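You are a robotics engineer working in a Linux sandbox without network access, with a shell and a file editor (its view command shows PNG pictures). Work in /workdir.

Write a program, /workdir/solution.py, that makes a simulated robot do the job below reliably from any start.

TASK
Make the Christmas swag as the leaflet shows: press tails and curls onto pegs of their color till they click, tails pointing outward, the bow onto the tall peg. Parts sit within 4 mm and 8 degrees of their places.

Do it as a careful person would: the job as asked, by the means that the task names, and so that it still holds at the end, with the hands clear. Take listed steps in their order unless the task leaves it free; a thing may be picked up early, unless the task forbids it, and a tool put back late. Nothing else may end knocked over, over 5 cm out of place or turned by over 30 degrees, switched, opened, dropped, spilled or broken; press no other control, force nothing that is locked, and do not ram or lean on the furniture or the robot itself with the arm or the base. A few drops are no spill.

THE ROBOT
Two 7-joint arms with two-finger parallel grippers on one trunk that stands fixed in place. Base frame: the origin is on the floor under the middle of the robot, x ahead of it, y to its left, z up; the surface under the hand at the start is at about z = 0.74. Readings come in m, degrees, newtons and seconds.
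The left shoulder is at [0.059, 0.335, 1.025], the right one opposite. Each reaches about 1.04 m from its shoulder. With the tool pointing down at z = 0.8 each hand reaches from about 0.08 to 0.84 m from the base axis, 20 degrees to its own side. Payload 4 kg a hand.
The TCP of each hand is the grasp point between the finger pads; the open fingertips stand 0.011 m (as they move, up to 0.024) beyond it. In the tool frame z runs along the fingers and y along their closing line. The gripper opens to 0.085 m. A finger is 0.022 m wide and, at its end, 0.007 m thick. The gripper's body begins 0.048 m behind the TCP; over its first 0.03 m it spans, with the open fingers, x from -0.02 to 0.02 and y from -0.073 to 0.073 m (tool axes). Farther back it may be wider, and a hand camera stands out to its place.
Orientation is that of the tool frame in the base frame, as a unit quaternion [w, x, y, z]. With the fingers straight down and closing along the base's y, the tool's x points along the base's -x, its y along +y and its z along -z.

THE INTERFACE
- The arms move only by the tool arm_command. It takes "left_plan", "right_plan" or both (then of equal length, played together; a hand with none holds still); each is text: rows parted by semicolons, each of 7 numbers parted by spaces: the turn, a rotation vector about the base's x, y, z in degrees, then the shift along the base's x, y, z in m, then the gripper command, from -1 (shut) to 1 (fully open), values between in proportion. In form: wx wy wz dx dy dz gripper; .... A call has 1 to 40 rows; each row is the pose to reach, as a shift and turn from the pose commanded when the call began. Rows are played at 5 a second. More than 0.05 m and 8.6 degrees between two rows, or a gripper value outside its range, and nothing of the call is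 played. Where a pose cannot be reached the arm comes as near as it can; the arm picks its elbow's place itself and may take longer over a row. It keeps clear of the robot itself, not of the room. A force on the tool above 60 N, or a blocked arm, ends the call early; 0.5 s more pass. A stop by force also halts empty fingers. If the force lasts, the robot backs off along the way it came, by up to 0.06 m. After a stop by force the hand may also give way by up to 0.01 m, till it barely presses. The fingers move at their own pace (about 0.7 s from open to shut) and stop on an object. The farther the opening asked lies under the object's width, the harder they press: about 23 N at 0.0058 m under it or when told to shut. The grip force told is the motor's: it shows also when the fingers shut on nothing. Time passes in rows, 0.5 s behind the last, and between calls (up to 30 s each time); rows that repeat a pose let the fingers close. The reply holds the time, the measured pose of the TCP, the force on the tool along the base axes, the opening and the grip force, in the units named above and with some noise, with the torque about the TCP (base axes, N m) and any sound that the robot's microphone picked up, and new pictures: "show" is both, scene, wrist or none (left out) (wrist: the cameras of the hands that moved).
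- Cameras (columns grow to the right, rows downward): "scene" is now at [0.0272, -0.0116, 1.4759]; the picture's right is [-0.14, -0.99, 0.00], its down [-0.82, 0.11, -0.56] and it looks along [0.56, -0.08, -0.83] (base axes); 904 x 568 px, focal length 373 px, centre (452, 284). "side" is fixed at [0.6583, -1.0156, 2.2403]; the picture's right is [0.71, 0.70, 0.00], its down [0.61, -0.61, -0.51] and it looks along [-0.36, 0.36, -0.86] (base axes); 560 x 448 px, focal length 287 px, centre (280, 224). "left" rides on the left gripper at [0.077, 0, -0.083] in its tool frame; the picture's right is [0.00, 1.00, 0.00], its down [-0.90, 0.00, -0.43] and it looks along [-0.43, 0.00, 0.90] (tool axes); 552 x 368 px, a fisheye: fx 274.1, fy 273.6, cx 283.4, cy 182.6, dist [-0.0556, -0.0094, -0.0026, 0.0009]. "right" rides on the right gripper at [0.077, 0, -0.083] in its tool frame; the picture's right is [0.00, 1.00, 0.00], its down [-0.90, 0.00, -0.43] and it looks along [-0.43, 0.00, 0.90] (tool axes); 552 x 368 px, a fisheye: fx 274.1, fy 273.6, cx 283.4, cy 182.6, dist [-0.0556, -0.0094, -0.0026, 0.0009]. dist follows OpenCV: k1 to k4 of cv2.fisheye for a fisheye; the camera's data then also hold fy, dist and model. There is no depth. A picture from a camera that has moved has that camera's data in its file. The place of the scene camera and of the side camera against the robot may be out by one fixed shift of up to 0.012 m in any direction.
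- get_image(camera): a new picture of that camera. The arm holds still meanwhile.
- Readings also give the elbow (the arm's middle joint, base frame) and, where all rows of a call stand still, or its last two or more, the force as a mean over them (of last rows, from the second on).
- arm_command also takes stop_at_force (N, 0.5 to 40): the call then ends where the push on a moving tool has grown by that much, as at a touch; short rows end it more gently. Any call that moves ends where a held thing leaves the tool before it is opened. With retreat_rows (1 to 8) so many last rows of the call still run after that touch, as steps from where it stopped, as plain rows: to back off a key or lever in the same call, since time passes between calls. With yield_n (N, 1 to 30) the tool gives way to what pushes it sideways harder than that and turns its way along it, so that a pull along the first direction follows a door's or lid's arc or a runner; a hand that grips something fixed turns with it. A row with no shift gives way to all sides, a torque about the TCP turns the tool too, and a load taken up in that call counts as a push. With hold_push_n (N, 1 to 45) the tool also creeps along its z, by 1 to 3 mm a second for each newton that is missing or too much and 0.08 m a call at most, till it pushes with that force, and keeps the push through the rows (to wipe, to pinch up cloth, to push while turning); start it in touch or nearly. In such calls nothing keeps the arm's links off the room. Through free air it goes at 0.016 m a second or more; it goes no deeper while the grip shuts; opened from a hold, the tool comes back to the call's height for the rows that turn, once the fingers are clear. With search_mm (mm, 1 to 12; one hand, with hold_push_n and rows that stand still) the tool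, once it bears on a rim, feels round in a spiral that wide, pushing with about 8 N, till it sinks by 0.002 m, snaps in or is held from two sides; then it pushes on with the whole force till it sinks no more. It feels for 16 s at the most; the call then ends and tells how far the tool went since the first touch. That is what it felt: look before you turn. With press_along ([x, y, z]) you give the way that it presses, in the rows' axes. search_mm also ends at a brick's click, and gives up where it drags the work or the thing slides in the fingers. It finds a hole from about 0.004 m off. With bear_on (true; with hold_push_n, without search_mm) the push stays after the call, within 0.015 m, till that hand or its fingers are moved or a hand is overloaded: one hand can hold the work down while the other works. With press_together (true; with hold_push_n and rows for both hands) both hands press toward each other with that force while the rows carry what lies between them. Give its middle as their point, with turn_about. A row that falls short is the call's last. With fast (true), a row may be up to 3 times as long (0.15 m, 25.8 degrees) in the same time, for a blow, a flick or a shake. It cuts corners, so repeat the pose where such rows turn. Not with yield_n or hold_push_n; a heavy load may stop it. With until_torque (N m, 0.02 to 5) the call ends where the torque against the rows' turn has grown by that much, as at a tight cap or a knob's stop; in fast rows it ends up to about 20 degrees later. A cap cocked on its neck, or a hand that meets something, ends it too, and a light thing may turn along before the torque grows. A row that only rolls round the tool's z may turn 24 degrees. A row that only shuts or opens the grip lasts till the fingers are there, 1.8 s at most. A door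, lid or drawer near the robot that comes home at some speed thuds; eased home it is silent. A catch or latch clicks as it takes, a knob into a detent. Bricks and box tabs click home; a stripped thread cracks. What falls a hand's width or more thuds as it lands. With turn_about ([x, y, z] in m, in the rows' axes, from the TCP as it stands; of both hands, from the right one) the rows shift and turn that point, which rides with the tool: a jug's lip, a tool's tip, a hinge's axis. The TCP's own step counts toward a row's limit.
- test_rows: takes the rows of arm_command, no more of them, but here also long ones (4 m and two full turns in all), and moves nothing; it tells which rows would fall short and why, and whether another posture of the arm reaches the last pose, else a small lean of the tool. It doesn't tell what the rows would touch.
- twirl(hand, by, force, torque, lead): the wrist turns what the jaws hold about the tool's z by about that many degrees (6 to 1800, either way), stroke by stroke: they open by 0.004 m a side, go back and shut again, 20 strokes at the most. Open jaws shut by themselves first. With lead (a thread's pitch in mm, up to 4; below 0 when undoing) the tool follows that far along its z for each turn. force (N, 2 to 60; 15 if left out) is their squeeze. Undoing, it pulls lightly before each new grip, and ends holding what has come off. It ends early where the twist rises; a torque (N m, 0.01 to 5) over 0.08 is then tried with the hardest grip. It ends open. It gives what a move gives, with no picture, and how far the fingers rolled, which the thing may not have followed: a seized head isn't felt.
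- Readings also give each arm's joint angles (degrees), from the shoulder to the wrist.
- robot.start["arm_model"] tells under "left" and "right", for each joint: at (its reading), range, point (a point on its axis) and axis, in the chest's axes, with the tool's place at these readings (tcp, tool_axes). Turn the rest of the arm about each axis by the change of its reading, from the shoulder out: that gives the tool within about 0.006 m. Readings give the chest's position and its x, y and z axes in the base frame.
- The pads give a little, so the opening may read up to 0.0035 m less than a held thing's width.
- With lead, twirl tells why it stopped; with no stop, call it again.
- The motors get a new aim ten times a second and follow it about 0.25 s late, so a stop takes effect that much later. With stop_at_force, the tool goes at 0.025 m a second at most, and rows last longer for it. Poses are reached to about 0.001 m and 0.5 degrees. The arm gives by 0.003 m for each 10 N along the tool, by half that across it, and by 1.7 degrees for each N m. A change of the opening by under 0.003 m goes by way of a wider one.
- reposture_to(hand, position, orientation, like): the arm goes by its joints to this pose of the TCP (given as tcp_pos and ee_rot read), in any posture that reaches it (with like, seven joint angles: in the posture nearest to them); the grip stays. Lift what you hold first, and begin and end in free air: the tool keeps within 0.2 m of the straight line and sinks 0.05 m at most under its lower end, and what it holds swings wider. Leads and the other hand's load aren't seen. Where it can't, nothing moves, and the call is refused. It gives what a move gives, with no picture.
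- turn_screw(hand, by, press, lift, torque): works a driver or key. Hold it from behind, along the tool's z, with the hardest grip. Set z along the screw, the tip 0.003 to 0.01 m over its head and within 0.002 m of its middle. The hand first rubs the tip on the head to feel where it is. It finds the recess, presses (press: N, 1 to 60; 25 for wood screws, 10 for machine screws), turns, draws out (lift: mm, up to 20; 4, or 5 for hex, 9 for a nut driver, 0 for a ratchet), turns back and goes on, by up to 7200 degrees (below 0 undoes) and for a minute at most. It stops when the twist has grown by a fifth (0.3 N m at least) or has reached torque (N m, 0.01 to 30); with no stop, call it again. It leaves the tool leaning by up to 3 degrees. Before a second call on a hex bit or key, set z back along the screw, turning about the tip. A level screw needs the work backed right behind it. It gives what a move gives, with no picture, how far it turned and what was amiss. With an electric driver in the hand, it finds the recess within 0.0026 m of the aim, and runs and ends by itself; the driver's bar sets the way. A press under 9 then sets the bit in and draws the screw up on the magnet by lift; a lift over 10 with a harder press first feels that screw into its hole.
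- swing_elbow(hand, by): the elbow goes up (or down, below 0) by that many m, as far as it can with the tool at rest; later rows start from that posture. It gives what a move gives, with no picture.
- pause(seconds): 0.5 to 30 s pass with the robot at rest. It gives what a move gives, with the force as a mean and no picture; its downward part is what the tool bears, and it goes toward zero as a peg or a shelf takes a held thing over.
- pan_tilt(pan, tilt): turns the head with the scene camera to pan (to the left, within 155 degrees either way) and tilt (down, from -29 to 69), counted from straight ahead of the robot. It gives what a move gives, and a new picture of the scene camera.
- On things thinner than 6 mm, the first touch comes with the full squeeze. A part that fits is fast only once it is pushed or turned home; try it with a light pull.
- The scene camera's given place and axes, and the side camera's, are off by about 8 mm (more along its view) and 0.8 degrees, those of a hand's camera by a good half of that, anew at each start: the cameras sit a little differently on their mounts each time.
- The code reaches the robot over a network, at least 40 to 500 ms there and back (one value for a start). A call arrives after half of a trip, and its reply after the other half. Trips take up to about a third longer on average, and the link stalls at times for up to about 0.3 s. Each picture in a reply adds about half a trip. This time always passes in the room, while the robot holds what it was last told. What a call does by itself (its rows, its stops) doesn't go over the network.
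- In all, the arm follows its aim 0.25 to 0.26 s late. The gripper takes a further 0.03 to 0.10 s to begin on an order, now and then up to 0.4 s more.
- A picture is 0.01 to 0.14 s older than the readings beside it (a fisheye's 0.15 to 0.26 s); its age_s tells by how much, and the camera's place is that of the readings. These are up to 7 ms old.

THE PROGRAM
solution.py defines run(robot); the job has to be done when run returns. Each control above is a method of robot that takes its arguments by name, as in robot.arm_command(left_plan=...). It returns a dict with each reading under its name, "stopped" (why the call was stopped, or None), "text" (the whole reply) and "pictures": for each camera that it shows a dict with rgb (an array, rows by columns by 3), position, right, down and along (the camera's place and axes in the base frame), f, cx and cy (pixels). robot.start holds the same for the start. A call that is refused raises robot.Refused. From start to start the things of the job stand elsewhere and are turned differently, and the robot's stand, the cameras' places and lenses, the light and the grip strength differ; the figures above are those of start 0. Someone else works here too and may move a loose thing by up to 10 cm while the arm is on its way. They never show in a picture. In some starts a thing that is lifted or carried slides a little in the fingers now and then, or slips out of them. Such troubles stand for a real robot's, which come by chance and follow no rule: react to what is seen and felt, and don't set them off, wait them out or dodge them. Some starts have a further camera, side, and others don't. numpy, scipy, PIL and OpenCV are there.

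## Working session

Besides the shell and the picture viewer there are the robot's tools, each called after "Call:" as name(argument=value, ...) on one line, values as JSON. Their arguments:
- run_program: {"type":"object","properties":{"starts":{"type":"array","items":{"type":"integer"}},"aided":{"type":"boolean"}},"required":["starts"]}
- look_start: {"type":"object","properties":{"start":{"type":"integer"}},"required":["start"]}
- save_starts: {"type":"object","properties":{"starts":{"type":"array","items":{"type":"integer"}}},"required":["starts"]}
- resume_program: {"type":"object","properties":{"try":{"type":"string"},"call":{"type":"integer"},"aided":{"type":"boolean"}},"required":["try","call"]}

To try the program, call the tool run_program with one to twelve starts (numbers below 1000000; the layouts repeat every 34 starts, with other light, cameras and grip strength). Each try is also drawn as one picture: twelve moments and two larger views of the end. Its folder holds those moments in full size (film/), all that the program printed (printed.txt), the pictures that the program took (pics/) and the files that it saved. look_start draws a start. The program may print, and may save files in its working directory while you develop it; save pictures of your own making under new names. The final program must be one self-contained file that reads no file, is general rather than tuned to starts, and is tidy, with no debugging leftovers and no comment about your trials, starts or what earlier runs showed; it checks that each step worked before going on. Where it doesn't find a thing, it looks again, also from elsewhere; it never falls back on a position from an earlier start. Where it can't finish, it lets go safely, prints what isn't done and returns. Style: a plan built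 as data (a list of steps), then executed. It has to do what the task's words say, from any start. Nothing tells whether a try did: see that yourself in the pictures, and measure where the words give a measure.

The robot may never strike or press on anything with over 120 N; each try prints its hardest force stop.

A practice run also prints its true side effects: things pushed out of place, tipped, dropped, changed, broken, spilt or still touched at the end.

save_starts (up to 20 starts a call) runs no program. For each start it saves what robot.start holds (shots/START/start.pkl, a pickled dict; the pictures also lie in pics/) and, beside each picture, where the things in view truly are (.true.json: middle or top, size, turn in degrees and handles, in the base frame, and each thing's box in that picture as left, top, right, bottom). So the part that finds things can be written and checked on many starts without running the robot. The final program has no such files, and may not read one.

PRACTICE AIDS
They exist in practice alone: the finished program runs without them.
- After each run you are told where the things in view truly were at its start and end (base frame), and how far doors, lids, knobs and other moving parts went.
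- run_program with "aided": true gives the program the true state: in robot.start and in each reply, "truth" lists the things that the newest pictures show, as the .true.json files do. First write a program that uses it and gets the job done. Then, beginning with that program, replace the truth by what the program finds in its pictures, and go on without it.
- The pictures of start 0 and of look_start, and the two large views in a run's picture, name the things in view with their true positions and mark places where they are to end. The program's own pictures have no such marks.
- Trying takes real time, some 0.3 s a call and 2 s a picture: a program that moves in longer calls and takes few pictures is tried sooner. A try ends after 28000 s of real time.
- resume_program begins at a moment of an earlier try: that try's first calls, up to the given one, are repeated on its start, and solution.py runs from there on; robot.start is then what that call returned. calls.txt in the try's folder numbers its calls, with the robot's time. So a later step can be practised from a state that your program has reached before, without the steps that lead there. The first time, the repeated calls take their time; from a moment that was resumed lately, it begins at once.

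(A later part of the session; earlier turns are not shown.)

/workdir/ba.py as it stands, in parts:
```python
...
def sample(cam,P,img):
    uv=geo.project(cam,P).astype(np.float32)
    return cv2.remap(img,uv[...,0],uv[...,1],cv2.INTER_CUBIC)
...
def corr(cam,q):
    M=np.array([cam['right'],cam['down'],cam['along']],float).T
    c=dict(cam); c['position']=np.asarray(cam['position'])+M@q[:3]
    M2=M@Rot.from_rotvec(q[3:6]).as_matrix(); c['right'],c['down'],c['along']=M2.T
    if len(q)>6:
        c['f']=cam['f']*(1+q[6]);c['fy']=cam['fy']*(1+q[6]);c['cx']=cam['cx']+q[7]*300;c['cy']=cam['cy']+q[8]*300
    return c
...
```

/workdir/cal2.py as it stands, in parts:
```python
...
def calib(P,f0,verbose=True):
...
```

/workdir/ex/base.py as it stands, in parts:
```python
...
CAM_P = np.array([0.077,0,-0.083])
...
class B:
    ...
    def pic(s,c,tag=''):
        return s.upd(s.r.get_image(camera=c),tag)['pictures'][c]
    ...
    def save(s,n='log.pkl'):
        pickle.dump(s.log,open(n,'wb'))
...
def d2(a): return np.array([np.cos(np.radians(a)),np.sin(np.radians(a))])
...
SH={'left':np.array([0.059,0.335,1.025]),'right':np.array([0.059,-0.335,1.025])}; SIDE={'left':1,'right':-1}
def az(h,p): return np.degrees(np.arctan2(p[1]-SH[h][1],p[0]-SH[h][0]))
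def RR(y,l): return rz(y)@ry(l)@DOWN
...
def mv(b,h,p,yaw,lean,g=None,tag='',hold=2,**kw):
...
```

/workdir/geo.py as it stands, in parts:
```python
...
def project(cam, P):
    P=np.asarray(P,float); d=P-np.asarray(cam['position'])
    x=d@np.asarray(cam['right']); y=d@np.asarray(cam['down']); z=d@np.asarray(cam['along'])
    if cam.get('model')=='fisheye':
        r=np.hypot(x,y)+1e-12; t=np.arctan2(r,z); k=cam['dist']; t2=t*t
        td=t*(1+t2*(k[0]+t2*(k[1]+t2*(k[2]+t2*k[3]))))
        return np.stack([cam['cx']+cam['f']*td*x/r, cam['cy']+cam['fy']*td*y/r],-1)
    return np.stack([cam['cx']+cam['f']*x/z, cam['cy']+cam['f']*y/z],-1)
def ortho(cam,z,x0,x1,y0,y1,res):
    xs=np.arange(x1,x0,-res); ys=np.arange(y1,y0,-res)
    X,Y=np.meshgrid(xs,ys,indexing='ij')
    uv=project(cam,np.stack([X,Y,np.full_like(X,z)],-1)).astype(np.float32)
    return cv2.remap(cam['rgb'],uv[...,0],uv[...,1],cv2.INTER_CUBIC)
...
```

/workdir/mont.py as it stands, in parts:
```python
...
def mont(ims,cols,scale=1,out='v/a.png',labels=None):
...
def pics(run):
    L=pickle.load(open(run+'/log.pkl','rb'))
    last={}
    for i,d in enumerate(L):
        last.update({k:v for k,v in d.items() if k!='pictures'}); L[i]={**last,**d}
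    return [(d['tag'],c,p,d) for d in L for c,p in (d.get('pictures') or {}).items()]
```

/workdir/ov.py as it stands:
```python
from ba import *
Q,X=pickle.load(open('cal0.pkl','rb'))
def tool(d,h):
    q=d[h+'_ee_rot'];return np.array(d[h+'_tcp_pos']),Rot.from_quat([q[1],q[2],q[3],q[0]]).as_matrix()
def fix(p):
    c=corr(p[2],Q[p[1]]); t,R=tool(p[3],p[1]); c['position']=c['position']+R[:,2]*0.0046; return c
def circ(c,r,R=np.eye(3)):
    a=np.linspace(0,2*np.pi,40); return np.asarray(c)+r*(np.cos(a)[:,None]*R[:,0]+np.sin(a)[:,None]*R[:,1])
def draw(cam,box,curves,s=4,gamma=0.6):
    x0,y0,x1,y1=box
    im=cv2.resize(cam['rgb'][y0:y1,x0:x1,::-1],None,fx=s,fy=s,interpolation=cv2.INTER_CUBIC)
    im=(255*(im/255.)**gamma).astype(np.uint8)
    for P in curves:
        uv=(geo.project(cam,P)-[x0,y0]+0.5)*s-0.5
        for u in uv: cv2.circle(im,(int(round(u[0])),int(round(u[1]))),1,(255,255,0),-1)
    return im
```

View /workdir/v/a.png

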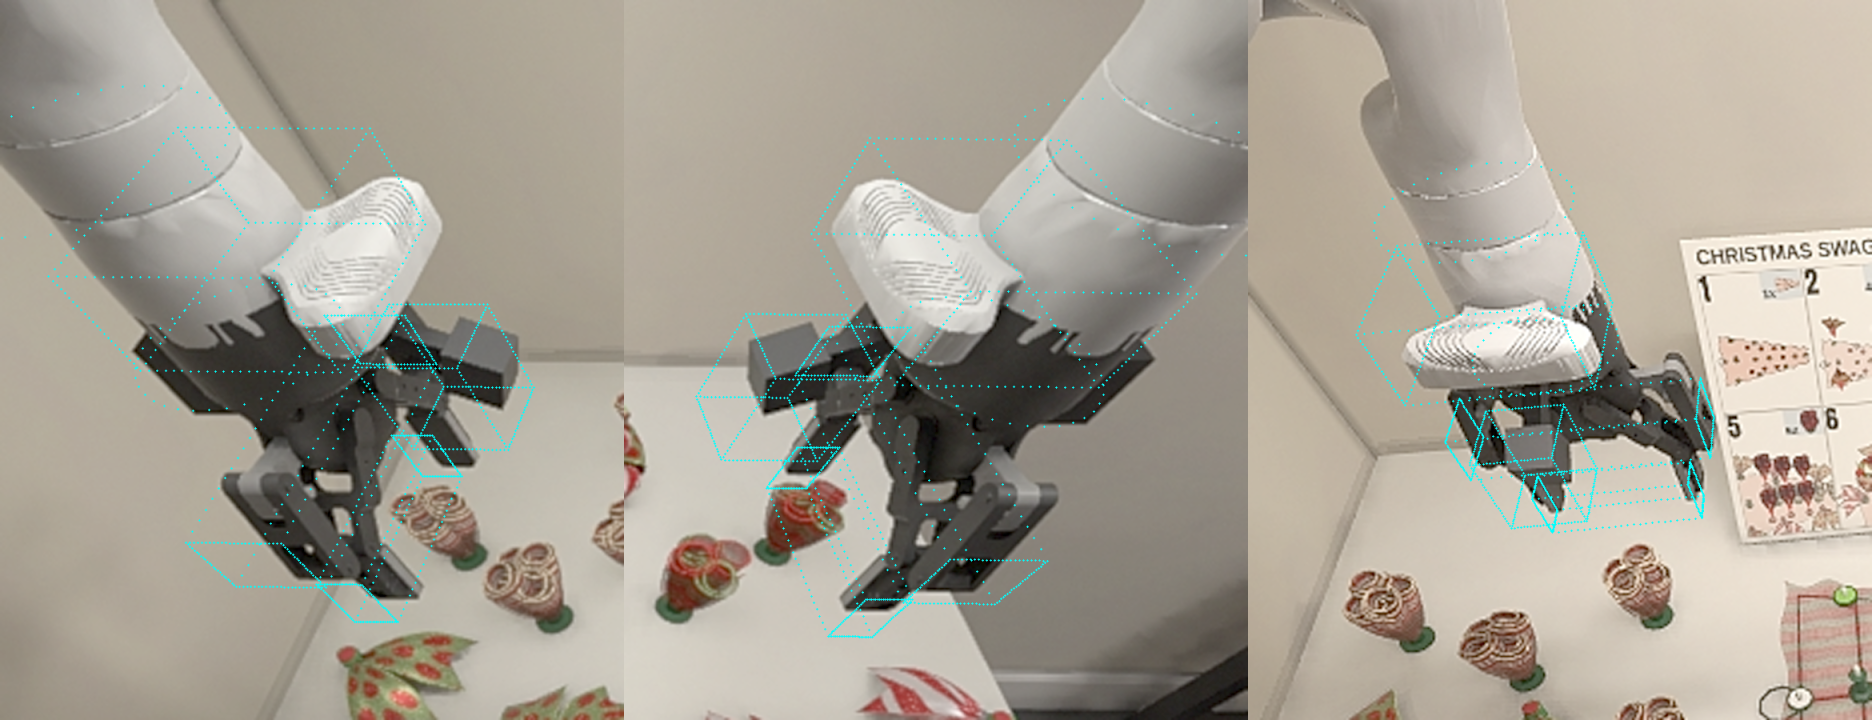

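```bash
cd /workdir
cat > t1.py <<'E'
from cal2 import *
ims=[]
for s in range(0,34,3):
    S=pickle.load(open(f'shots/{s}/start.pkl','rb'))
    im=geo.ortho(S['pictures']['scene'],0.74,0.05,1.1,-0.95,0.95,0.004)[...,::-1].copy()
    ims.append(im)
mont(ims,3,1.2,labels=list(range(0,34,3)))
E
python t1.py
```

```text
(no output)
```

View /workdir/v/a.png

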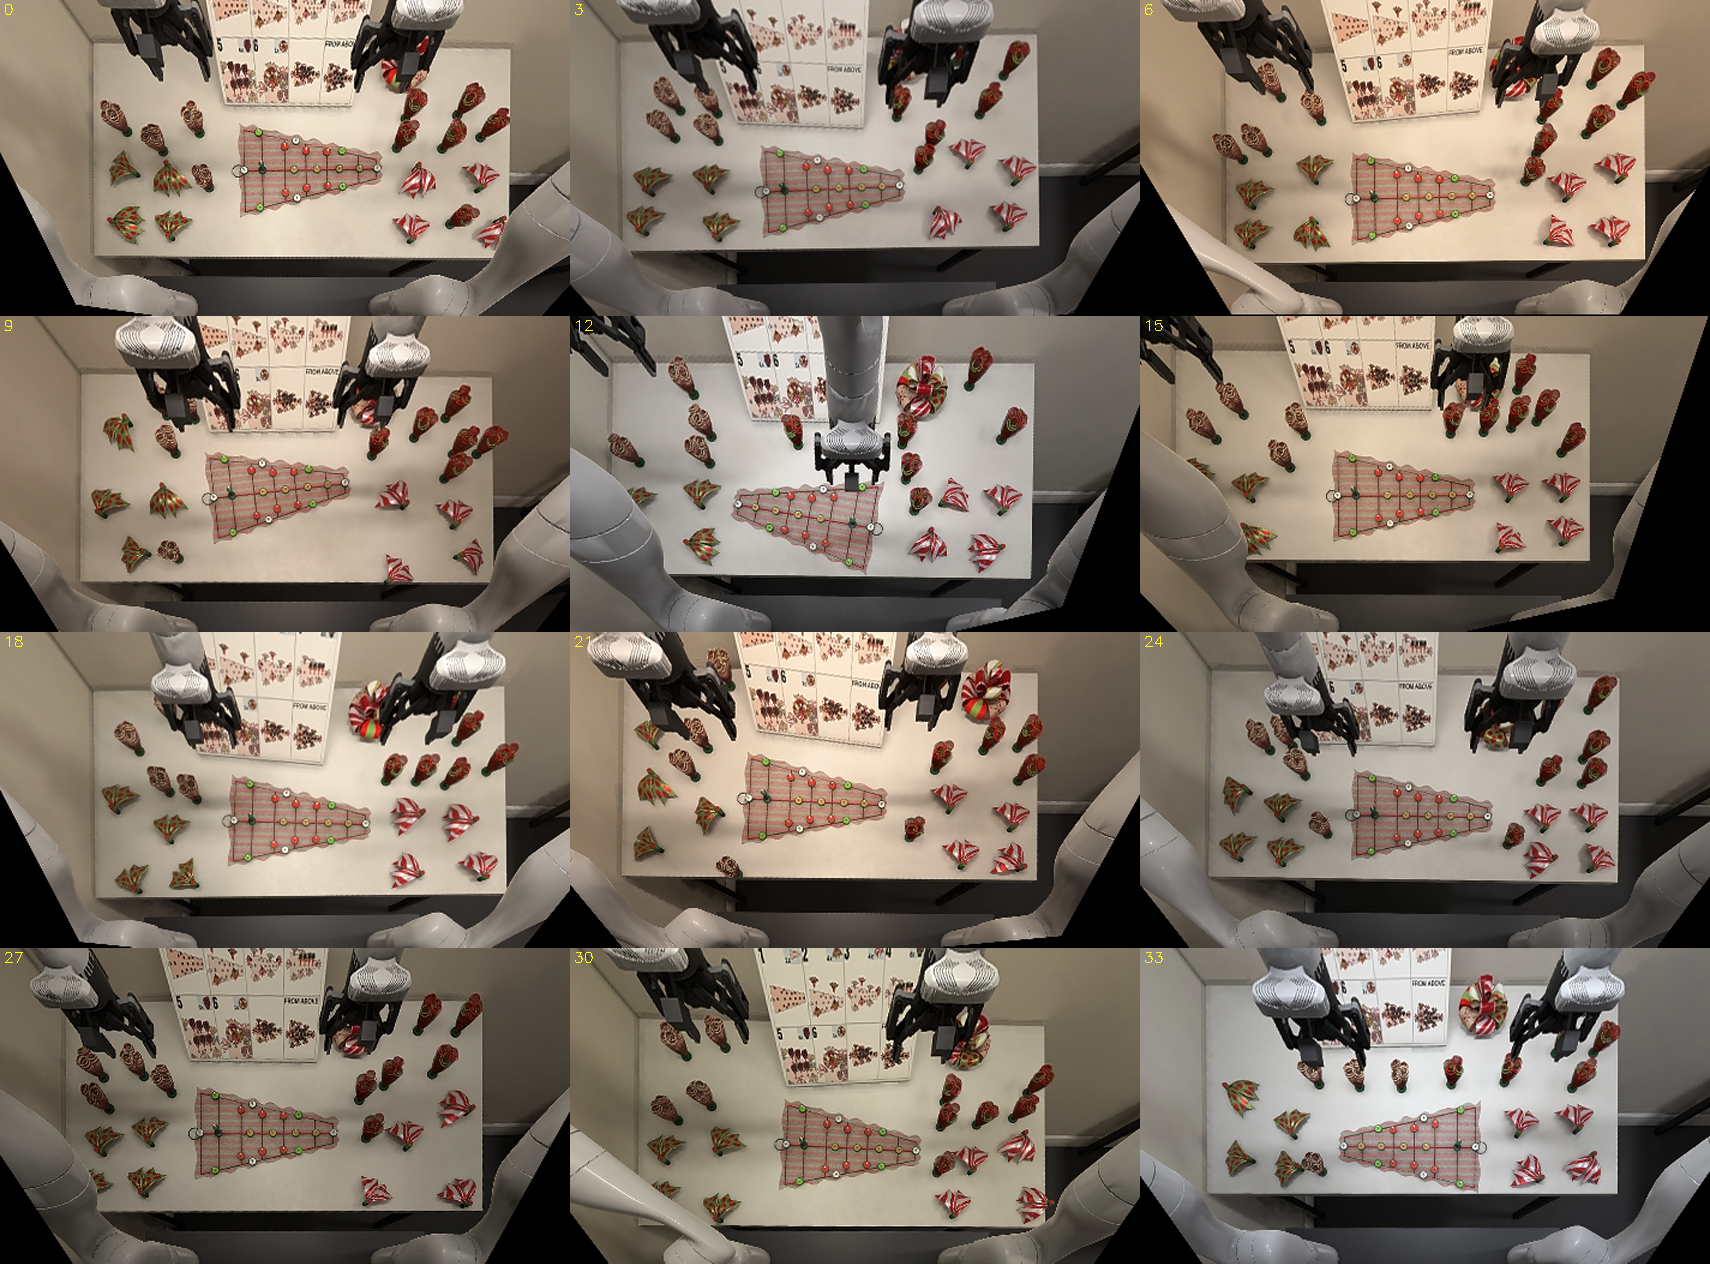

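```bash
cd /workdir && cat > t1.py <<'E'
from cal2 import *
for s in range(34):
    S=pickle.load(open(f'shots/{s}/start.pkl','rb'))
    o=[]
    for h in('left','right'):
        t,R=tool(S,h);J=S[h+'_joint angles']
        o.append('%s %3.0f e%s J%s'%(t.round(2),np.degrees(Rot.from_matrix(R@np.diag([-1,1,-1])).magnitude()),np.round(S[h+'_elbow'],2),np.round(J).astype(int)[[0,2,4,6]]))
    if s%2==0 or s in(15,): print(s,*o,S['head pan, tilt'],np.round(S['chest position'],3))
P=pics('runs/009_start1')
mont([P[i][2]['rgb'][110:368,130:430,::-1] for i in (15,17,18,20,22,30,31,32,33,36)],5,1.25)
E
python t1.py
```

```text
0 [0.51 0.2  1.04]   0 e[0.24 0.36 1.4 ] J[ -7 -37  16 150] [ 0.5  -0.2   1.02]   0 e[ 0.26 -0.39  1.39] J[-15 -51  24 144] [-7.9, 55.7] [0.    0.    1.025]
2 [0.49 0.24 1.07]   0 e[0.2  0.35 1.42] J[ -7 -27   9 160] [ 0.45 -0.1   1.07]   0 e[ 0.21 -0.29  1.42] J[ 16 -23   8 142] [7.5, 59.3] [-0.    -0.     1.025]
4 [0.49 0.24 1.  ]   0 e[0.23 0.39 1.41] J[-18 -44  19 151] [ 0.52 -0.15  1.01]   0 e[ 0.28 -0.35  1.38] J[ -2 -41  21 142] [0.2, 53.7] [ 0.    -0.     1.025]
6 [0.47 0.27 1.07]   0 e[0.29 0.52 1.33] J[139  82  45 128] [ 0.5 -0.2  1. ]   0 e[ 0.27 -0.39  1.39] J[-15 -50  24 143] [-0.1, 54.7] [-0.     0.     1.025]
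8 [0.5  0.22 1.05]   0 e[0.21 0.34 1.42] J[ -3 -24   9 158] [ 0.5  -0.22  0.98]   0 e[ 0.26 -0.4   1.39] J[-17 -50  25 143] [-2.8, 55.6] [-0.    -0.     1.025]
10 [0.53 0.37 1.06]   0 e[0.25 0.22 1.38] J[  32   62  -27 -151] [ 0.38 -0.02  1.07]   0 e[ 0.16 -0.24  1.42] J[ 44   0   0 136] [8.7, 56.4] [-0.     0.     1.025]
12 [0.52 0.44 1.06]   0 e[0.25 0.29 1.4 ] J[  15   48  -20 -149] [0.38 0.02 0.98]   0 e[ 0.19 -0.2   1.4 ] J[ 47  -2   1 131] [12.9, 56.6] [-0.    -0.     1.025]
14 [0.51 0.2  1.01]   0 e[0.27 0.39 1.39] J[-15 -52  25 142] [ 0.51 -0.19  1.05]   0 e[ 0.26 -0.38  1.39] J[-11 -48  22 144] [4.6, 56.3] [-0.    -0.     1.025]
15 [0.51 0.44 1.07]   0 e[0.26 0.25 1.39] J[  24   64  -26 -142] [ 0.54 -0.08  1.  ]   0 e[ 0.3  -0.28  1.37] J[ 14 -26  16 141] [12.5, 56.4] [0.    0.    1.025]
16 [0.52 0.35 1.03]   0 e[0.24 0.2  1.38] J[  37   67  -29 -150] [ 0.45 -0.09  1.06]   0 e[ 0.21 -0.29  1.42] J[ 18 -21   8 141] [8.5, 60.0] [0.    0.    1.025]
18 [0.52 0.15 0.98]   0 e[0.29 0.34 1.38] J[ -1 -38  21 142] [ 0.47 -0.27  1.04]   0 e[ 0.25 -0.49  1.37] J[-37 -80  36 136] [-5.7, 55.9] [-0.    -0.     1.025]
20 [0.49 0.23 1.05]   0 e[0.21 0.36 1.42] J[ -7 -29  10 158] [ 0.45 -0.1   1.07]   0 e[ 0.21 -0.3   1.42] J[ 13 -26  10 141] [-0.3, 55.6] [-0.    -0.     1.025]
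22 [0.43 0.34 1.08]   0 e[0.21 0.56 1.34] J[121  75  40 135] [ 0.45 -0.11  1.07]   0 e[ 0.2  -0.31  1.42] J[ 10 -28  10 142] [11.4, 59.0] [-0.    -0.     1.025]
24 [0.5  0.21 0.98]   0 e[0.3  0.46 1.34] J[-25 -72  40 130] [ 0.44 -0.14  1.06]   0 e[ 0.2  -0.34  1.42] J[ -2 -40  13 142] [0.6, 53.4] [0.    0.    1.025]
26 [0.5  0.36 1.01]   0 e[0.23 0.21 1.39] J[  37   63  -26 -150] [ 0.37 -0.04  1.04]   0 e[ 0.16 -0.26  1.43] J[ 35  -9   3 135] [11.2, 57.4] [-0.    -0.     1.025]
28 [0.49 0.24 1.02]   0 e[0.27 0.46 1.36] J[-30 -73  36 135] [ 0.52 -0.15  0.98]   0 e[ 0.28 -0.33  1.38] J[  2 -33  18 144] [-1.1, 56.7] [-0.     0.     1.025]
30 [0.48 0.26 1.07]   0 e[0.29 0.51 1.33] J[140  82  45 128] [ 0.44 -0.12  1.07]   0 e[ 0.2  -0.32  1.42] J[  7 -31  10 142] [1.1, 56.0] [ 0.    -0.     1.025]
32 [0.5  0.22 1.  ]   0 e[0.24 0.38 1.4 ] J[-12 -39  17 150] [ 0.51 -0.18  1.01]   0 e[ 0.28 -0.38  1.38] J[-13 -52  26 140] [-2.0, 55.2] [-0.    -0.     1.025]
```

View /workdir/v/a.png

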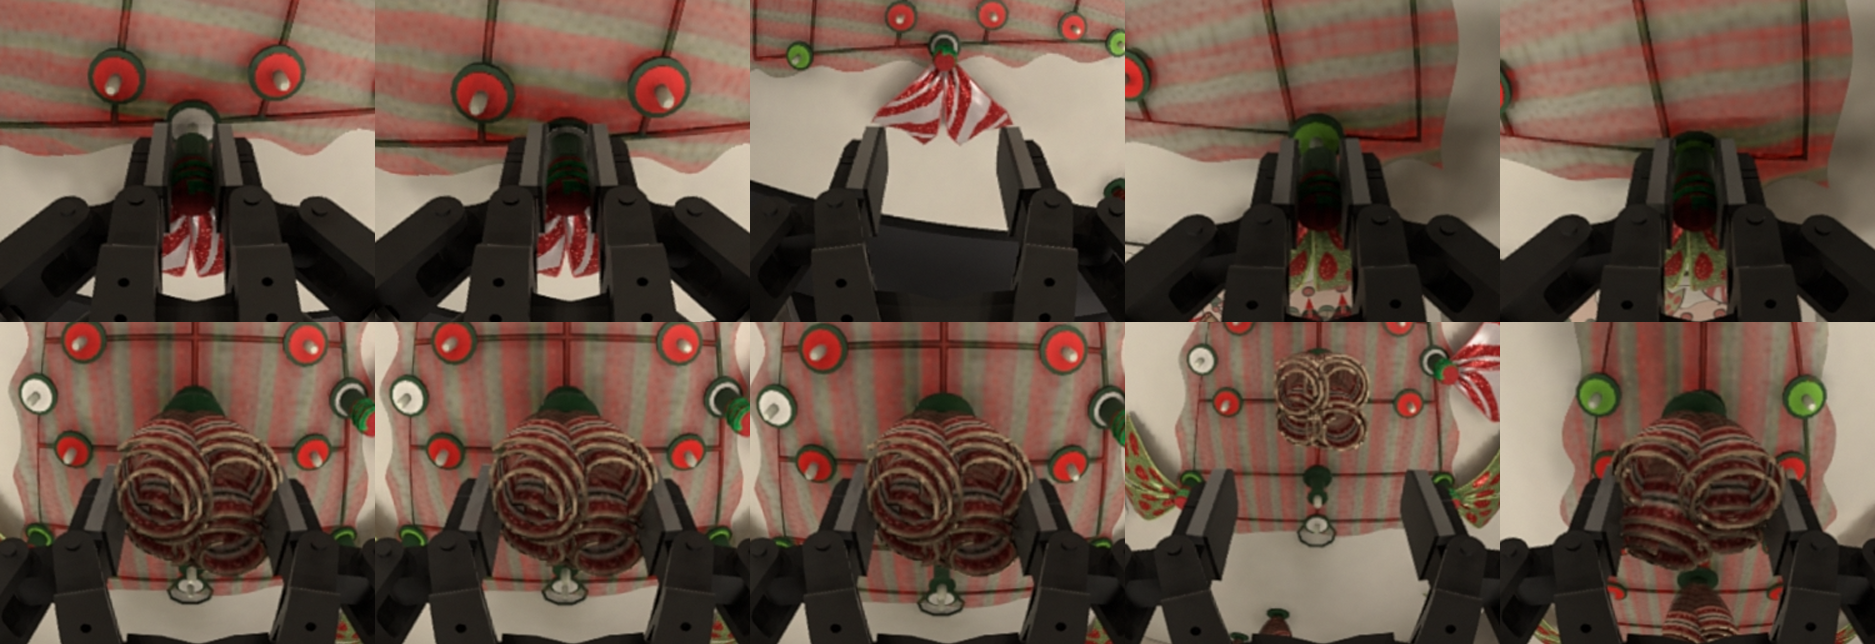

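```bash
cd /workdir
python - <<'E'
import pickle
S=pickle.load(open('shots/6/start.pkl','rb'))
for h in('left','right'):
    m=S['arm_model'][h]
    print([j['range'] for j in m['joints']] if 'joints' in m else m)
E
cat > ex/e7.py <<'E'
def run(robot):
    b=B(robot); B.say=lambda *a:None
    fc=np.array([0.483,0.039])
    def aim(h,t,dx,dy,z,rel,tag):
        yaw=az(h,t)+SIDE[h]*rel
        c=np.r_[np.array(t)+dx*d2(yaw)+dy*d2(yaw+90),z]
        lean=float(np.clip(18+np.degrees(np.arctan2(dx,z-0.77)),-15,35))
        mv(b,h,c-RR(yaw,lean)@CAM_P,yaw,lean,hold=4,tag=tag,show='wrist')
    try:
        for h in SH: mv(b,h,[0.36,SIDE[h]*0.34,1.08],SIDE[h]*90,0)
        b.pic('scene','park')
        for h in SH:
            for t,dx,z,rel in ((fc+(0,0.12),0,0.99,120),(fc-(0,0.1),0,0.99,120),(fc,-0.13,0.92,180),(fc,0,0.98,240),(fc,-0.13,0.92,320)):
                aim(h,t,dx,0,z,rel,'cal')
            L={'left':(('dotted',(0.408,0.415)),('jute',(0.585,0.382))),'right':(('striped',(0.39,-0.466)),('red',(0.419,-0.308)),('bow',(0.7228,-0.3725)))}[h]
            for n,t in L:
                z=0.97 if n in('dotted','striped') else 1.0
                for dx,dy,rel in ((-0.1,0,320),(-0.07,0.07,320),(-0.07,-0.07,320),(0,0,180),(0,0.09,180),(0,-0.09,180),(-0.05,0,180)):
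                    aim(h,t,dx,dy,z,rel,n)
            print(robot.test_rows(**{h+'_plan':'0 0 0 -0.2 0 0 1; 0 0 90 -0.2 0 0 1;0 0 180 -0.2 0 0 1;0 0 270 -0.2 0 0 1;0 0 0 0.4 0 0 1'}))
            mv(b,h,[0.36,SIDE[h]*0.34,1.08],SIDE[h]*90,0)
    finally:
        b.save()
E
cat ex/base.py ex/e7.py > solution.py
```

```text
{'at': [138.83, -44.96, 81.86, 86.68, 44.99, 98.03, 127.71], 'range': [[-175.0, 175.0], [-126.0, 126.0], [-175.0, 175.0], [2.0, 145.0], [-175.0, 175.0], [-117.0, 117.0], [-175.0, 175.0]], 'point': [[0.06, 0.33, -0.1284], [0.0635, 0.326, 0.0], [0.1796, 0.419, 0.1489], [0.2876, 0.5146, 0.3022], [0.41, 0.3492, 0.336], [0.474, 0.2662, 0.3509], [0.4741, 0.266, 0.1834]], 'axis': [[0.0, 0.0, -1.0], [0.6584, -0.7527, 0.0], [0.5319, 0.4652, 0.7076], [0.6204, 0.3546, -0.6995], [0.6062, -0.7828, 0.1408], [0.7906, 0.6123, 0.0005], [0.0011, -0.0005, -1.0]], 'slides': [False, False, False, False, False, False, False], 'tcp': [0.4742, 0.2659, 0.0414], 'tool_axes': [[-1.0, -0.0009, -0.0011], [-0.0009, 1.0, -0.0005], [0.0011, -0.0005, -1.0]]}
{'at': [-14.87, 31.4, -50.06, 84.96, 24.43, 74.95, 142.59], 'range': [[-175.0, 175.0], [-126.0, 126.0], [-175.0, 175.0], [2.0, 145.0], [-175.0, 175.0], [-117.0, 117.0], [-175.0, 175.0]], 'point': [[0.06, -0.33, -0.1284], [0.0586, -0.3352, 0.0], [0.1629, -0.3695, 0.1796], [0.2659, -0.3926, 0.3617], [0.4229, -0.2654, 0.3104], [0.5042, -0.2031, 0.2831], [0.5043, -0.2029, 0.1156]], 'axis': [[0.0, 0.0, 1.0], [0.2567, 0.9665, 0.0], [-0.5035, 0.1337, -0.8536], [-0.4677, 0.7885, 0.3994], [-0.7679, -0.5863, 0.2582], [-0.6069, 0.7948, -0.0002], [-0.0013, -0.0008, 1.0]], 'slides': [False, False, False, False, False, False, False], 'tcp': [0.5045, -0.2027, -0.0264], 'tool_axes': [[-1.0, 0.0008, -0.0013], [0.0008, 1.0, 0.0008], [0.0013, 0.0008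, -1.0]]}
```

Call:
run_program(starts=[1], aided=true)

```text
start 1: the program ran to its end; ended at 150 s after 52 calls; force stops 0; side effects: none; picture: runs/010_start1/film.png
truly, at the start (base frame, m): wire tree frame middle [0.482, 0.053, 0.763], turned -88.0 degrees; dotted ribbon tails middle [0.278, 0.39, 0.757], turned 1.0 degrees; dotted ribbon tails middle [0.246, 0.573, 0.757], turned 70.0 degrees; dotted ribbon tails middle [0.408, 0.415, 0.757], turned 0.0 degrees; dotted ribbon tails middle [0.454, 0.573, 0.757], turned -111.0 degrees; striped ribbon tails middle [0.261, -0.444, 0.757], turned 6.0 degrees; striped ribbon tails middle [0.265, -0.602, 0.757], turned -87.0 degrees; striped ribbon tails middle [0.39, -0.466, 0.757], turned -2.0 degrees; striped ribbon tails middle [0.423, -0.626, 0.757], turned 86.0 degrees; jute curl bundle middle [0.585, 0.382, 0.779], turned 147.0 degrees; jute curl bundle middle [0.53, 0.462, 0.779], turned -90.0 degrees; jute curl bundle middle [0.735, 0.395, 0.779], turned 45.0 degrees; jute curl bundle middle [0.602, 0.564, 0.779], turned 48.0 degrees; red mesh curl bundle middle [0.264, -0.156, 0.779], turned -76.0 degrees; red mesh curl bundle middle [0.254, -0.257, 0.779], turned 42.0 degrees; red mesh curl bundle middle [0.419, -0.308, 0.779], turned 19.0 degrees
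truly, at the end (base frame, m): wire tree frame middle [0.482, 0.053, 0.763], turned -88.0 degrees; dotted ribbon tails middle [0.278, 0.39, 0.757], turned 1.0 degrees; dotted ribbon tails middle [0.246, 0.573, 0.757], turned 70.0 degrees; dotted ribbon tails middle [0.408, 0.415, 0.757], turned 0.0 degrees; dotted ribbon tails middle [0.454, 0.573, 0.757], turned -111.0 degrees; striped ribbon tails middle [0.261, -0.444, 0.757], turned 6.0 degrees; striped ribbon tails middle [0.265, -0.602, 0.757], turned -87.0 degrees; striped ribbon tails middle [0.39, -0.466, 0.757], turned -2.0 degrees; striped ribbon tails middle [0.423, -0.626, 0.757], turned 86.0 degrees; jute curl bundle middle [0.585, 0.382, 0.779], turned 147.0 degrees; jute curl bundle middle [0.53, 0.462, 0.779], turned -90.0 degrees; jute curl bundle middle [0.735, 0.395, 0.779], turned 45.0 degrees; jute curl bundle middle [0.602, 0.564, 0.779], turned 48.0 degrees; red mesh curl bundle middle [0.264, -0.156, 0.779], turned -76.0 degrees; red mesh curl bundle middle [0.254, -0.257, 0.779], turned 42.0 degrees; red mesh curl bundle middle [0.419, -0.308, 0.779], turned 19.0 degrees
 m and 32.0 degrees; no clear posture reaches the last pose from here)', 'truth': [{'name': 'wire tree frame', 'centre': [0.482, 0.053, 0.763], 'size': [0.497, 0.305, 0.048], 'yaw': -88.0, 'tilt': 0, 'foot_top_z': [0.739, 0.787]}, {'name': 'dotted ribbon tails', 'centre': [0.278, 0.39, 0.757], 'size': [0.102, 0.127, 0.034], 'yaw': 1.0, 'tilt': 0, 'foot_top_z': [0.74, 0.774]}, {'name': 'dotted ribbon tails', 'centre': [0.246, 0.573, 0.757], 'size': [0.102, 0.127, 0.034], 'yaw': 70.0, 'tilt': 0, 'foot_top_z': [0.74, 0.774]}, {'name': 'dotted ribbon tails', 'centre': [0.408, 0.415, 0.757], 'size': [0.102, 0.127, 0.034], 'yaw':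 0.0, 'tilt': 0, 'foot_top_z': [0.74, 0.774]}, {'name': 'dotted ribbon tails', 'centre': [0.454, 0.573, 0.757], 'size': [0.102, 0.127, 0.034], 'yaw': -111.0, 'tilt': 0, 'foot_top_z': [0.74, 0.774]}, {'name': 'striped ribbon tails', 'centre': [0.261, -0.444, 0.757], 'size': [0.102, 0.127, 0.034], 'yaw': 6.0, 'tilt': 0, 'foot_top_z': [0.74, 0.774]}, {'name': 'striped ribbon tails', 'centre': [0.265, -0.602, 0.757], 'size': [0.102, 0.127, 0.034], 'yaw': -87.0, 'tilt': 0, 'foot_top_z': [0.74, 0.774]}, {'name': 'striped ribbon tails', 'centre': [0.39, -0.466, 0.757], 'size': [0.102, 0.127, 0.034], 'yaw': -2.0, 'tilt': 0, 'foot_top_z': [0.74, 0.774]}, {'name': 'striped ribbon tails', 'centre': [0.423, -0.626, 0.757], 'size': [0.102, 0.127, 0.034], 'yaw': 86.0, 'tilt': 0, 'foot_top_z': [0.74, 0.774]}, {'name': 'jute curl bundle', 'centre': [0.585, 0.382, 0.779], 'size': [0.052, 0.052, 0.078], 'yaw': 147.0, 'tilt': 0, 'foot_top_z': [0.74, 0.818]}, {'name': 'jute curl bundle', 'centre': [0.53, 0.462, 0.779], 'size': [0.052, 0.052, 0.078], 'yaw': -90.0, 'tilt': 0, 'foot_top_z': [0.74, 0.818]}, {'name': 'jute curl bundle', 'centre': [0.735, 0.395, 0.779], 'size': [0.052, 0.052, 0.078], 'yaw': 45.0, 'tilt': 0, 'foot_top_z': [0.74, 0.818]}, {'name': 'jute curl bundle', 'centre': [0.602, 0.564, 0.779], 'size': [0.052, 0.052, 0.078], 'yaw': 48.0, 'tilt': 0, 'foot_top_z': [0.74, 0.818]}, {'name': 'red mesh curl bundle', 'centre': [0.264, -0.156, 0.779], 'size': [0.052, 0.052, 0.078], 'yaw': -76.0, 'tilt': 0, 'foot_top_z': [0.74, 0.818]}, {'name': 'red mesh curl bundle', 'centre': [0.254, -0.257, 0.779], 'size': [0.052, 0.052, 0.078], 'yaw': 42.0, 'tilt': 0, 'foot_top_z': [0.74, 0.818]}, {'name': 'red mesh curl bundle', 'centre': [0.419, -0.308, 0.779], 'size': [0.052, 0.052, 0.078], 'yaw':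 19.0, 'tilt': 0, 'foot_top_z': [0.74, 0.818]}], 'pictures': {}}
```

```bash
cd /workdir
grep -o "'text': '[^']*'" runs/010_start1/printed.txt | head -2; cut -c1-200 runs/010_start1/printed.txt | grep SHORT
cat > sweep.py <<'E'
from cal2 import *
from scipy.ndimage import gaussian_filter, median_filter
P=pics('runs/010_start1')
Qs={}
for h in('left','right'):
    Qs[h]=calib([p for p in P if p[1]==h and p[0]=='cal'],[0.483,0.039,-1.54,0.748])
pickle.dump(Qs,open('cal10.pkl','wb'))
def rz(d): return Rot.from_euler('z',d,degrees=True).as_matrix()
POSE={'dotted':((0.408-0.0425,0.415),0),'striped':((0.39-0.0425,-0.466+0.0015),-2),'jute':((0.585,0.382),147),'red':((0.419,-0.308),19),'bow':((0.7228,-0.3725),-57.5)}
def balanced(rgb):
    f=rgb.astype(np.float32); L=f.sum(2); s=(f.max(2)-f.min(2))/(f.max(2)+1)
    m=(s<0.3)&(L>np.percentile(L,70)); return f/np.median(f[m],0)
out={}
ims=[]
for k,(xy,yaw) in POSE.items():
    V=[corr(p[2],Qs[p[1]][:6]) for p in P if p[0]==k]
    I=[balanced(v['rgb']) for v in V]
    ext={'dotted':(-0.02,0.11,0.075,0.038),'striped':(-0.02,0.11,0.075,0.038),'jute':(-0.045,0.045,0.045,0.09),'red':(-0.045,0.045,0.045,0.09),'bow':(-0.09,0.09,0.09,0.11)}[k]
    xs=np.arange(ext[0],ext[1],0.0005);ys=np.arange(-ext[2],ext[2],0.0005);zs=np.arange(0,ext[3],0.001)
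    X,Y=np.meshgrid(xs,ys[::-1])
    cost=[];col=[]
    for z in zs:
        W=np.stack([X,Y,X*0+z],-1)@rz(yaw).T+np.r_[xy,0.74]
        S=np.array([sample(v,W,i) for v,i in zip(V,I)])
        C=S/(S.sum(-1,keepdims=True)+0.15)
        med=np.median(C,0); d=np.sort(np.abs(C-med).sum(-1),0)[:6].mean(0)
        cost.append(gaussian_filter(d,4)); col.append(np.median(S,0))
    cost=np.array(cost);H=median_filter(cost.argmin(0),7)
    rgb=np.take_along_axis(np.array(col),H[None,...,None],0)[0]
    out[k]=(xs,ys,zs[H],rgb)
    ims+=[np.clip(rgb[...,::-1]*200,0,255).astype(np.uint8),cv2.applyColorMap((H*255/len(zs)).astype(np.uint8),cv2.COLORMAP_TURBO)]
pickle.dump(out,open('sweep.pkl','wb'))
mont(ims[0::2]+ims[1::2],5,1.05)
E
python sweep.py
```

```text
'text': 'left hand would fall short: row 5 (row 5: joint 4 at its end (1 is at the shoulder); short by 0.196 m and 87.0 degrees; no clear posture reaches the last pose from here)'
'text': 'right hand would fall short: row 4, 5 (row 4: joint 6, 7 at its end (1 is at the shoulder); short by 0.001 m and 32.0 degrees; no clear posture reaches the last pose from here)'
SHORT bow ['right hand out of reach, approached as far as the arm can: row 4 (row 4: joint 4 at its end (1 is at the shoulder); short by 0.014 m and 0.0 degrees)']
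[-2.  -3.  -0.5 -1.6  7.2 -4. ] [ 0.4823  0.0392 -1.5434  0.7479] rms 0.22 [(10, 0.04, 0.49), (13, 0.05, -0.24), (12, -0.18, -0.03), (16, 0.14, -0.06), (10, -0.11, 0.05)]
[ -1.8   1.6  -2.6 -11.5  10.1  -3.8] [ 0.4831  0.0391 -1.5414  0.7471] rms 0.16 [(12, 0.12, -0.07), (10, 0.07, 0.06), (11, -0.25, 0.01), (16, 0.1, 0.02), (12, -0.12, -0.02)]
```

View /workdir/v/a.png

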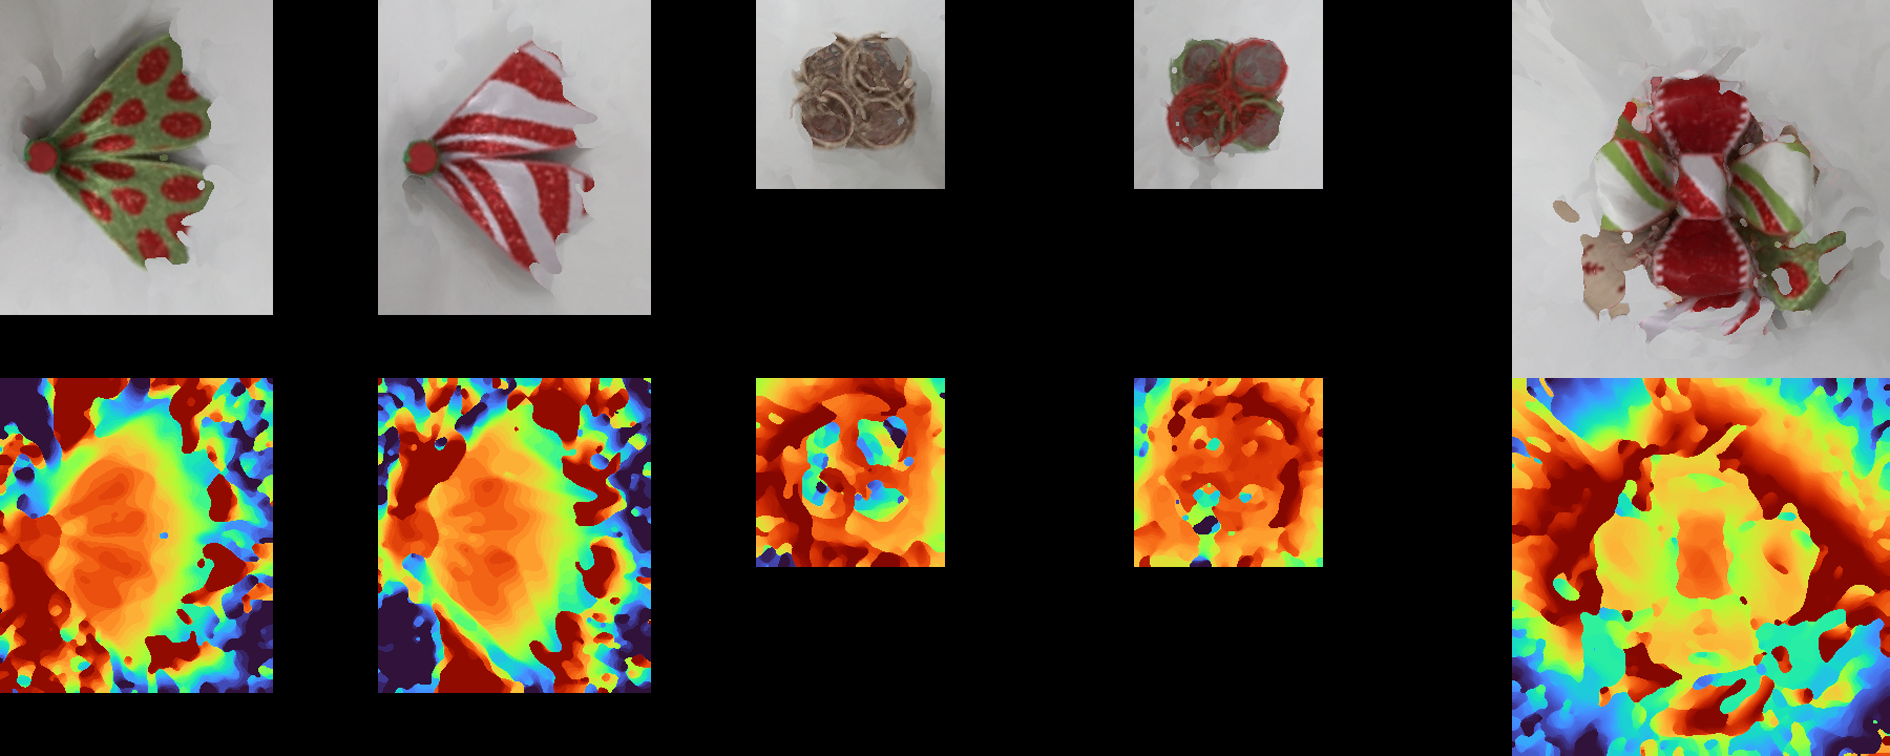

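```bash
cd /workdir && cat > t1.py <<'E'
import pickle,numpy as np
O=pickle.load(open('sweep.pkl','rb'))
for k,(xs,ys,H,rgb) in O.items():
    X,Y=np.meshgrid(xs,ys[::-1]);r=np.hypot(X,Y)*1000
    fg=(rgb.max(2)-rgb.min(2))/(rgb.max(2)+.01)>0.25
    a=np.degrees(np.arctan2(Y,X))
    def prof(m,step): return [(i,int(np.median(H[m&(r>=i-step/2)&(r<i+step/2)])*1000)) for i in range(0,100,step) if (m&(r>=i-step/2)&(r<i+step/2)).sum()>15]
    if k=='bow':
        print('red',prof(abs(abs(a)-90)<15,5));print('white',prof((abs(a)<15)|(abs(a)>165),5));print('low',prof(fg&(abs(abs(a)-35)<8)|fg&(abs(abs(a)-145)<8),5))
    else: print(k,prof(fg,8 if k in('dotted','striped') else 4))
E
python t1.py
cat > t2.py <<'E'
from cal2 import *
P=pics('runs/010_start1')
L=[p for p in P if p[0] in('jute','red')]
ims=[]
for p in L:
    uv=geo.project(p[2],(0.585,0.382,0.79) if p[0]=='jute' else (0.419,-0.308,0.79)).astype(int)
    im=np.pad(p[2]['rgb'],((80,80),(80,80),(0,0)))[uv[1]:uv[1]+160,uv[0]:uv[0]+160,::-1]
    ims.append(im)
mont(ims,7,1.7)
E
python t2.py
```

```text
dotted [(0, 33), (8, 32), (16, 28), (24, 30), (32, 31), (40, 31), (48, 29), (56, 26), (64, 23), (72, 18), (80, 14)]
striped [(0, 32), (8, 32), (16, 28), (24, 29), (32, 30), (40, 30), (48, 29), (56, 26), (64, 23), (72, 18), (80, 14)]
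jute [(0, 66), (4, 70), (8, 80), (12, 69), (16, 34), (20, 37), (24, 60), (28, 67), (32, 67)]
red [(0, 76), (4, 77), (8, 78), (12, 73), (16, 72), (20, 75), (24, 74), (28, 70), (32, 68), (36, 67)]
red [(5, 88), (10, 85), (15, 84), (20, 77), (25, 74), (30, 70), (35, 71), (40, 66), (45, 69), (50, 68), (55, 68), (60, 92), (65, 92), (70, 98), (75, 93), (80, 84), (85, 62), (90, 59), (95, 53)]
white [(5, 87), (10, 81), (15, 54), (20, 59), (25, 64), (30, 68), (35, 73), (40, 75), (45, 73), (50, 67), (55, 109), (60, 109), (65, 109), (70, 109), (75, 102), (80, 93), (85, 89), (90, 86), (95, 84)]
low [(5, 88), (10, 84), (15, 55), (20, 57), (25, 62), (30, 65), (35, 68), (40, 71), (45, 50), (50, 47), (55, 39), (60, 40), (65, 40), (70, 39), (75, 33)]
```

View /workdir/v/a.png

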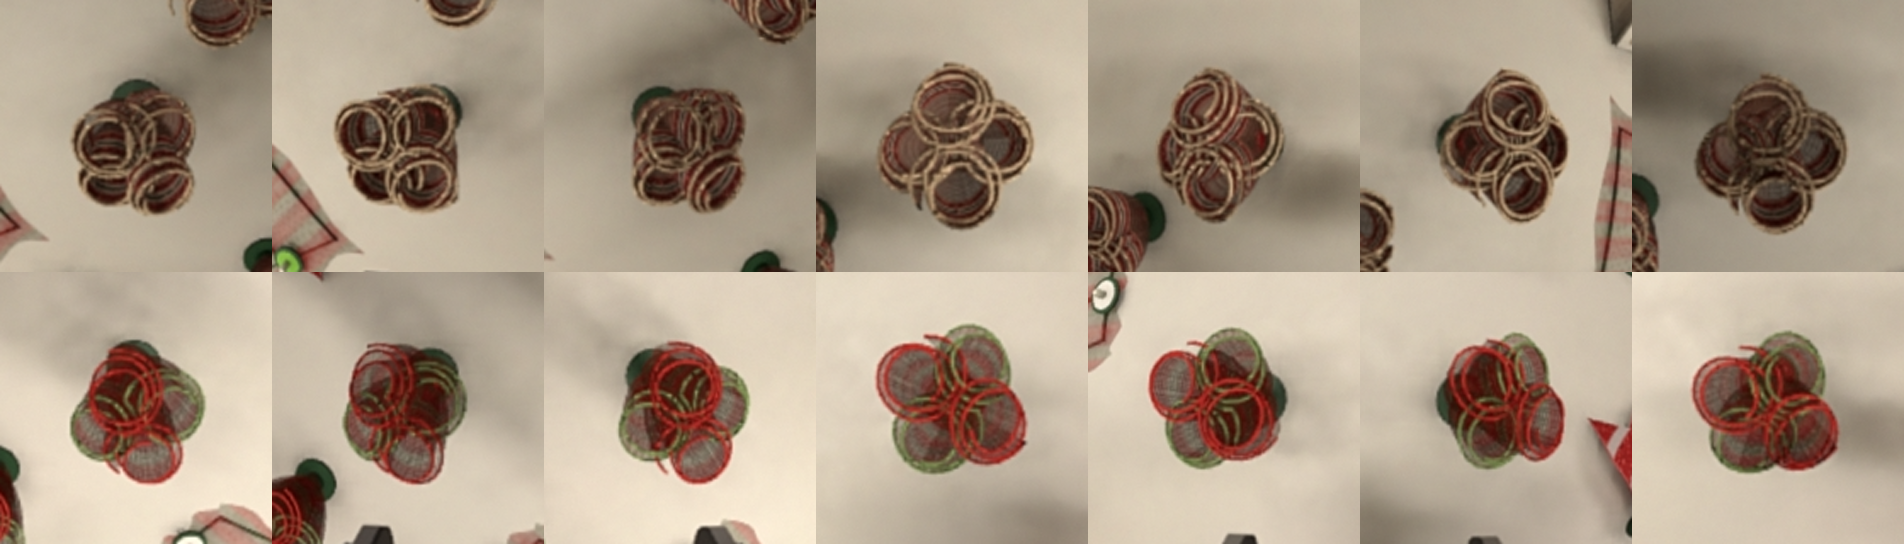

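```bash
cd /workdir && cat > t2.py <<'E'
from cal2 import *
def rz(d): return Rot.from_euler('z',d,degrees=True).as_matrix()
def balanced(rgb):
    f=rgb.astype(np.float32); L=f.sum(2); s=(f.max(2)-f.min(2))/(f.max(2)+1)
    m=(s<0.3)&(L>np.percentile(L,70)); return f/np.median(f[m],0)
C=pickle.load(open('cal8.pkl','rb'))
ims={'jute':[],'red':[],'dotted':[],'striped':[]}
for s in(1,5,13):
    P=pics(f'runs/008_start{s}');T=P[0][3]['truth']
    for k in ims:
        for p,t in zip([p for p in P if p[0]==k],[t for t in T if k in t['name']]):
            v=corr(p[2],C[s,p[1]][:6]);c=np.array(t['centre']);R=rz(t['yaw'])
            if k in('jute','red'):
                g=np.arange(-0.04,0.04,0.0004);X,Y=np.meshgrid(g,g[::-1]);Z=X*0+0.072
            else:
                g=np.arange(-0.07,0.07,0.0007);X,Y=np.meshgrid(g+0.0425,g[::-1]);c=c-R[:,0]*0.0425
                Z=np.interp(np.hypot(X,Y),[0,.008,.012,.035,.05,.065,.08,.1],[.033,.033,.028,.031,.029,.023,.014,.003])
            im=sample(v,np.stack([X,Y,Z],-1)@R.T+np.r_[c[:2],0.74],balanced(v['rgb']))
            im=np.clip(im[...,::-1]*200,0,255).astype(np.uint8).copy()
            ims[k].append(im)
mont(sum(ims.values(),[]),9,1)
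E
python t2.py
```

```text
(no output)
```

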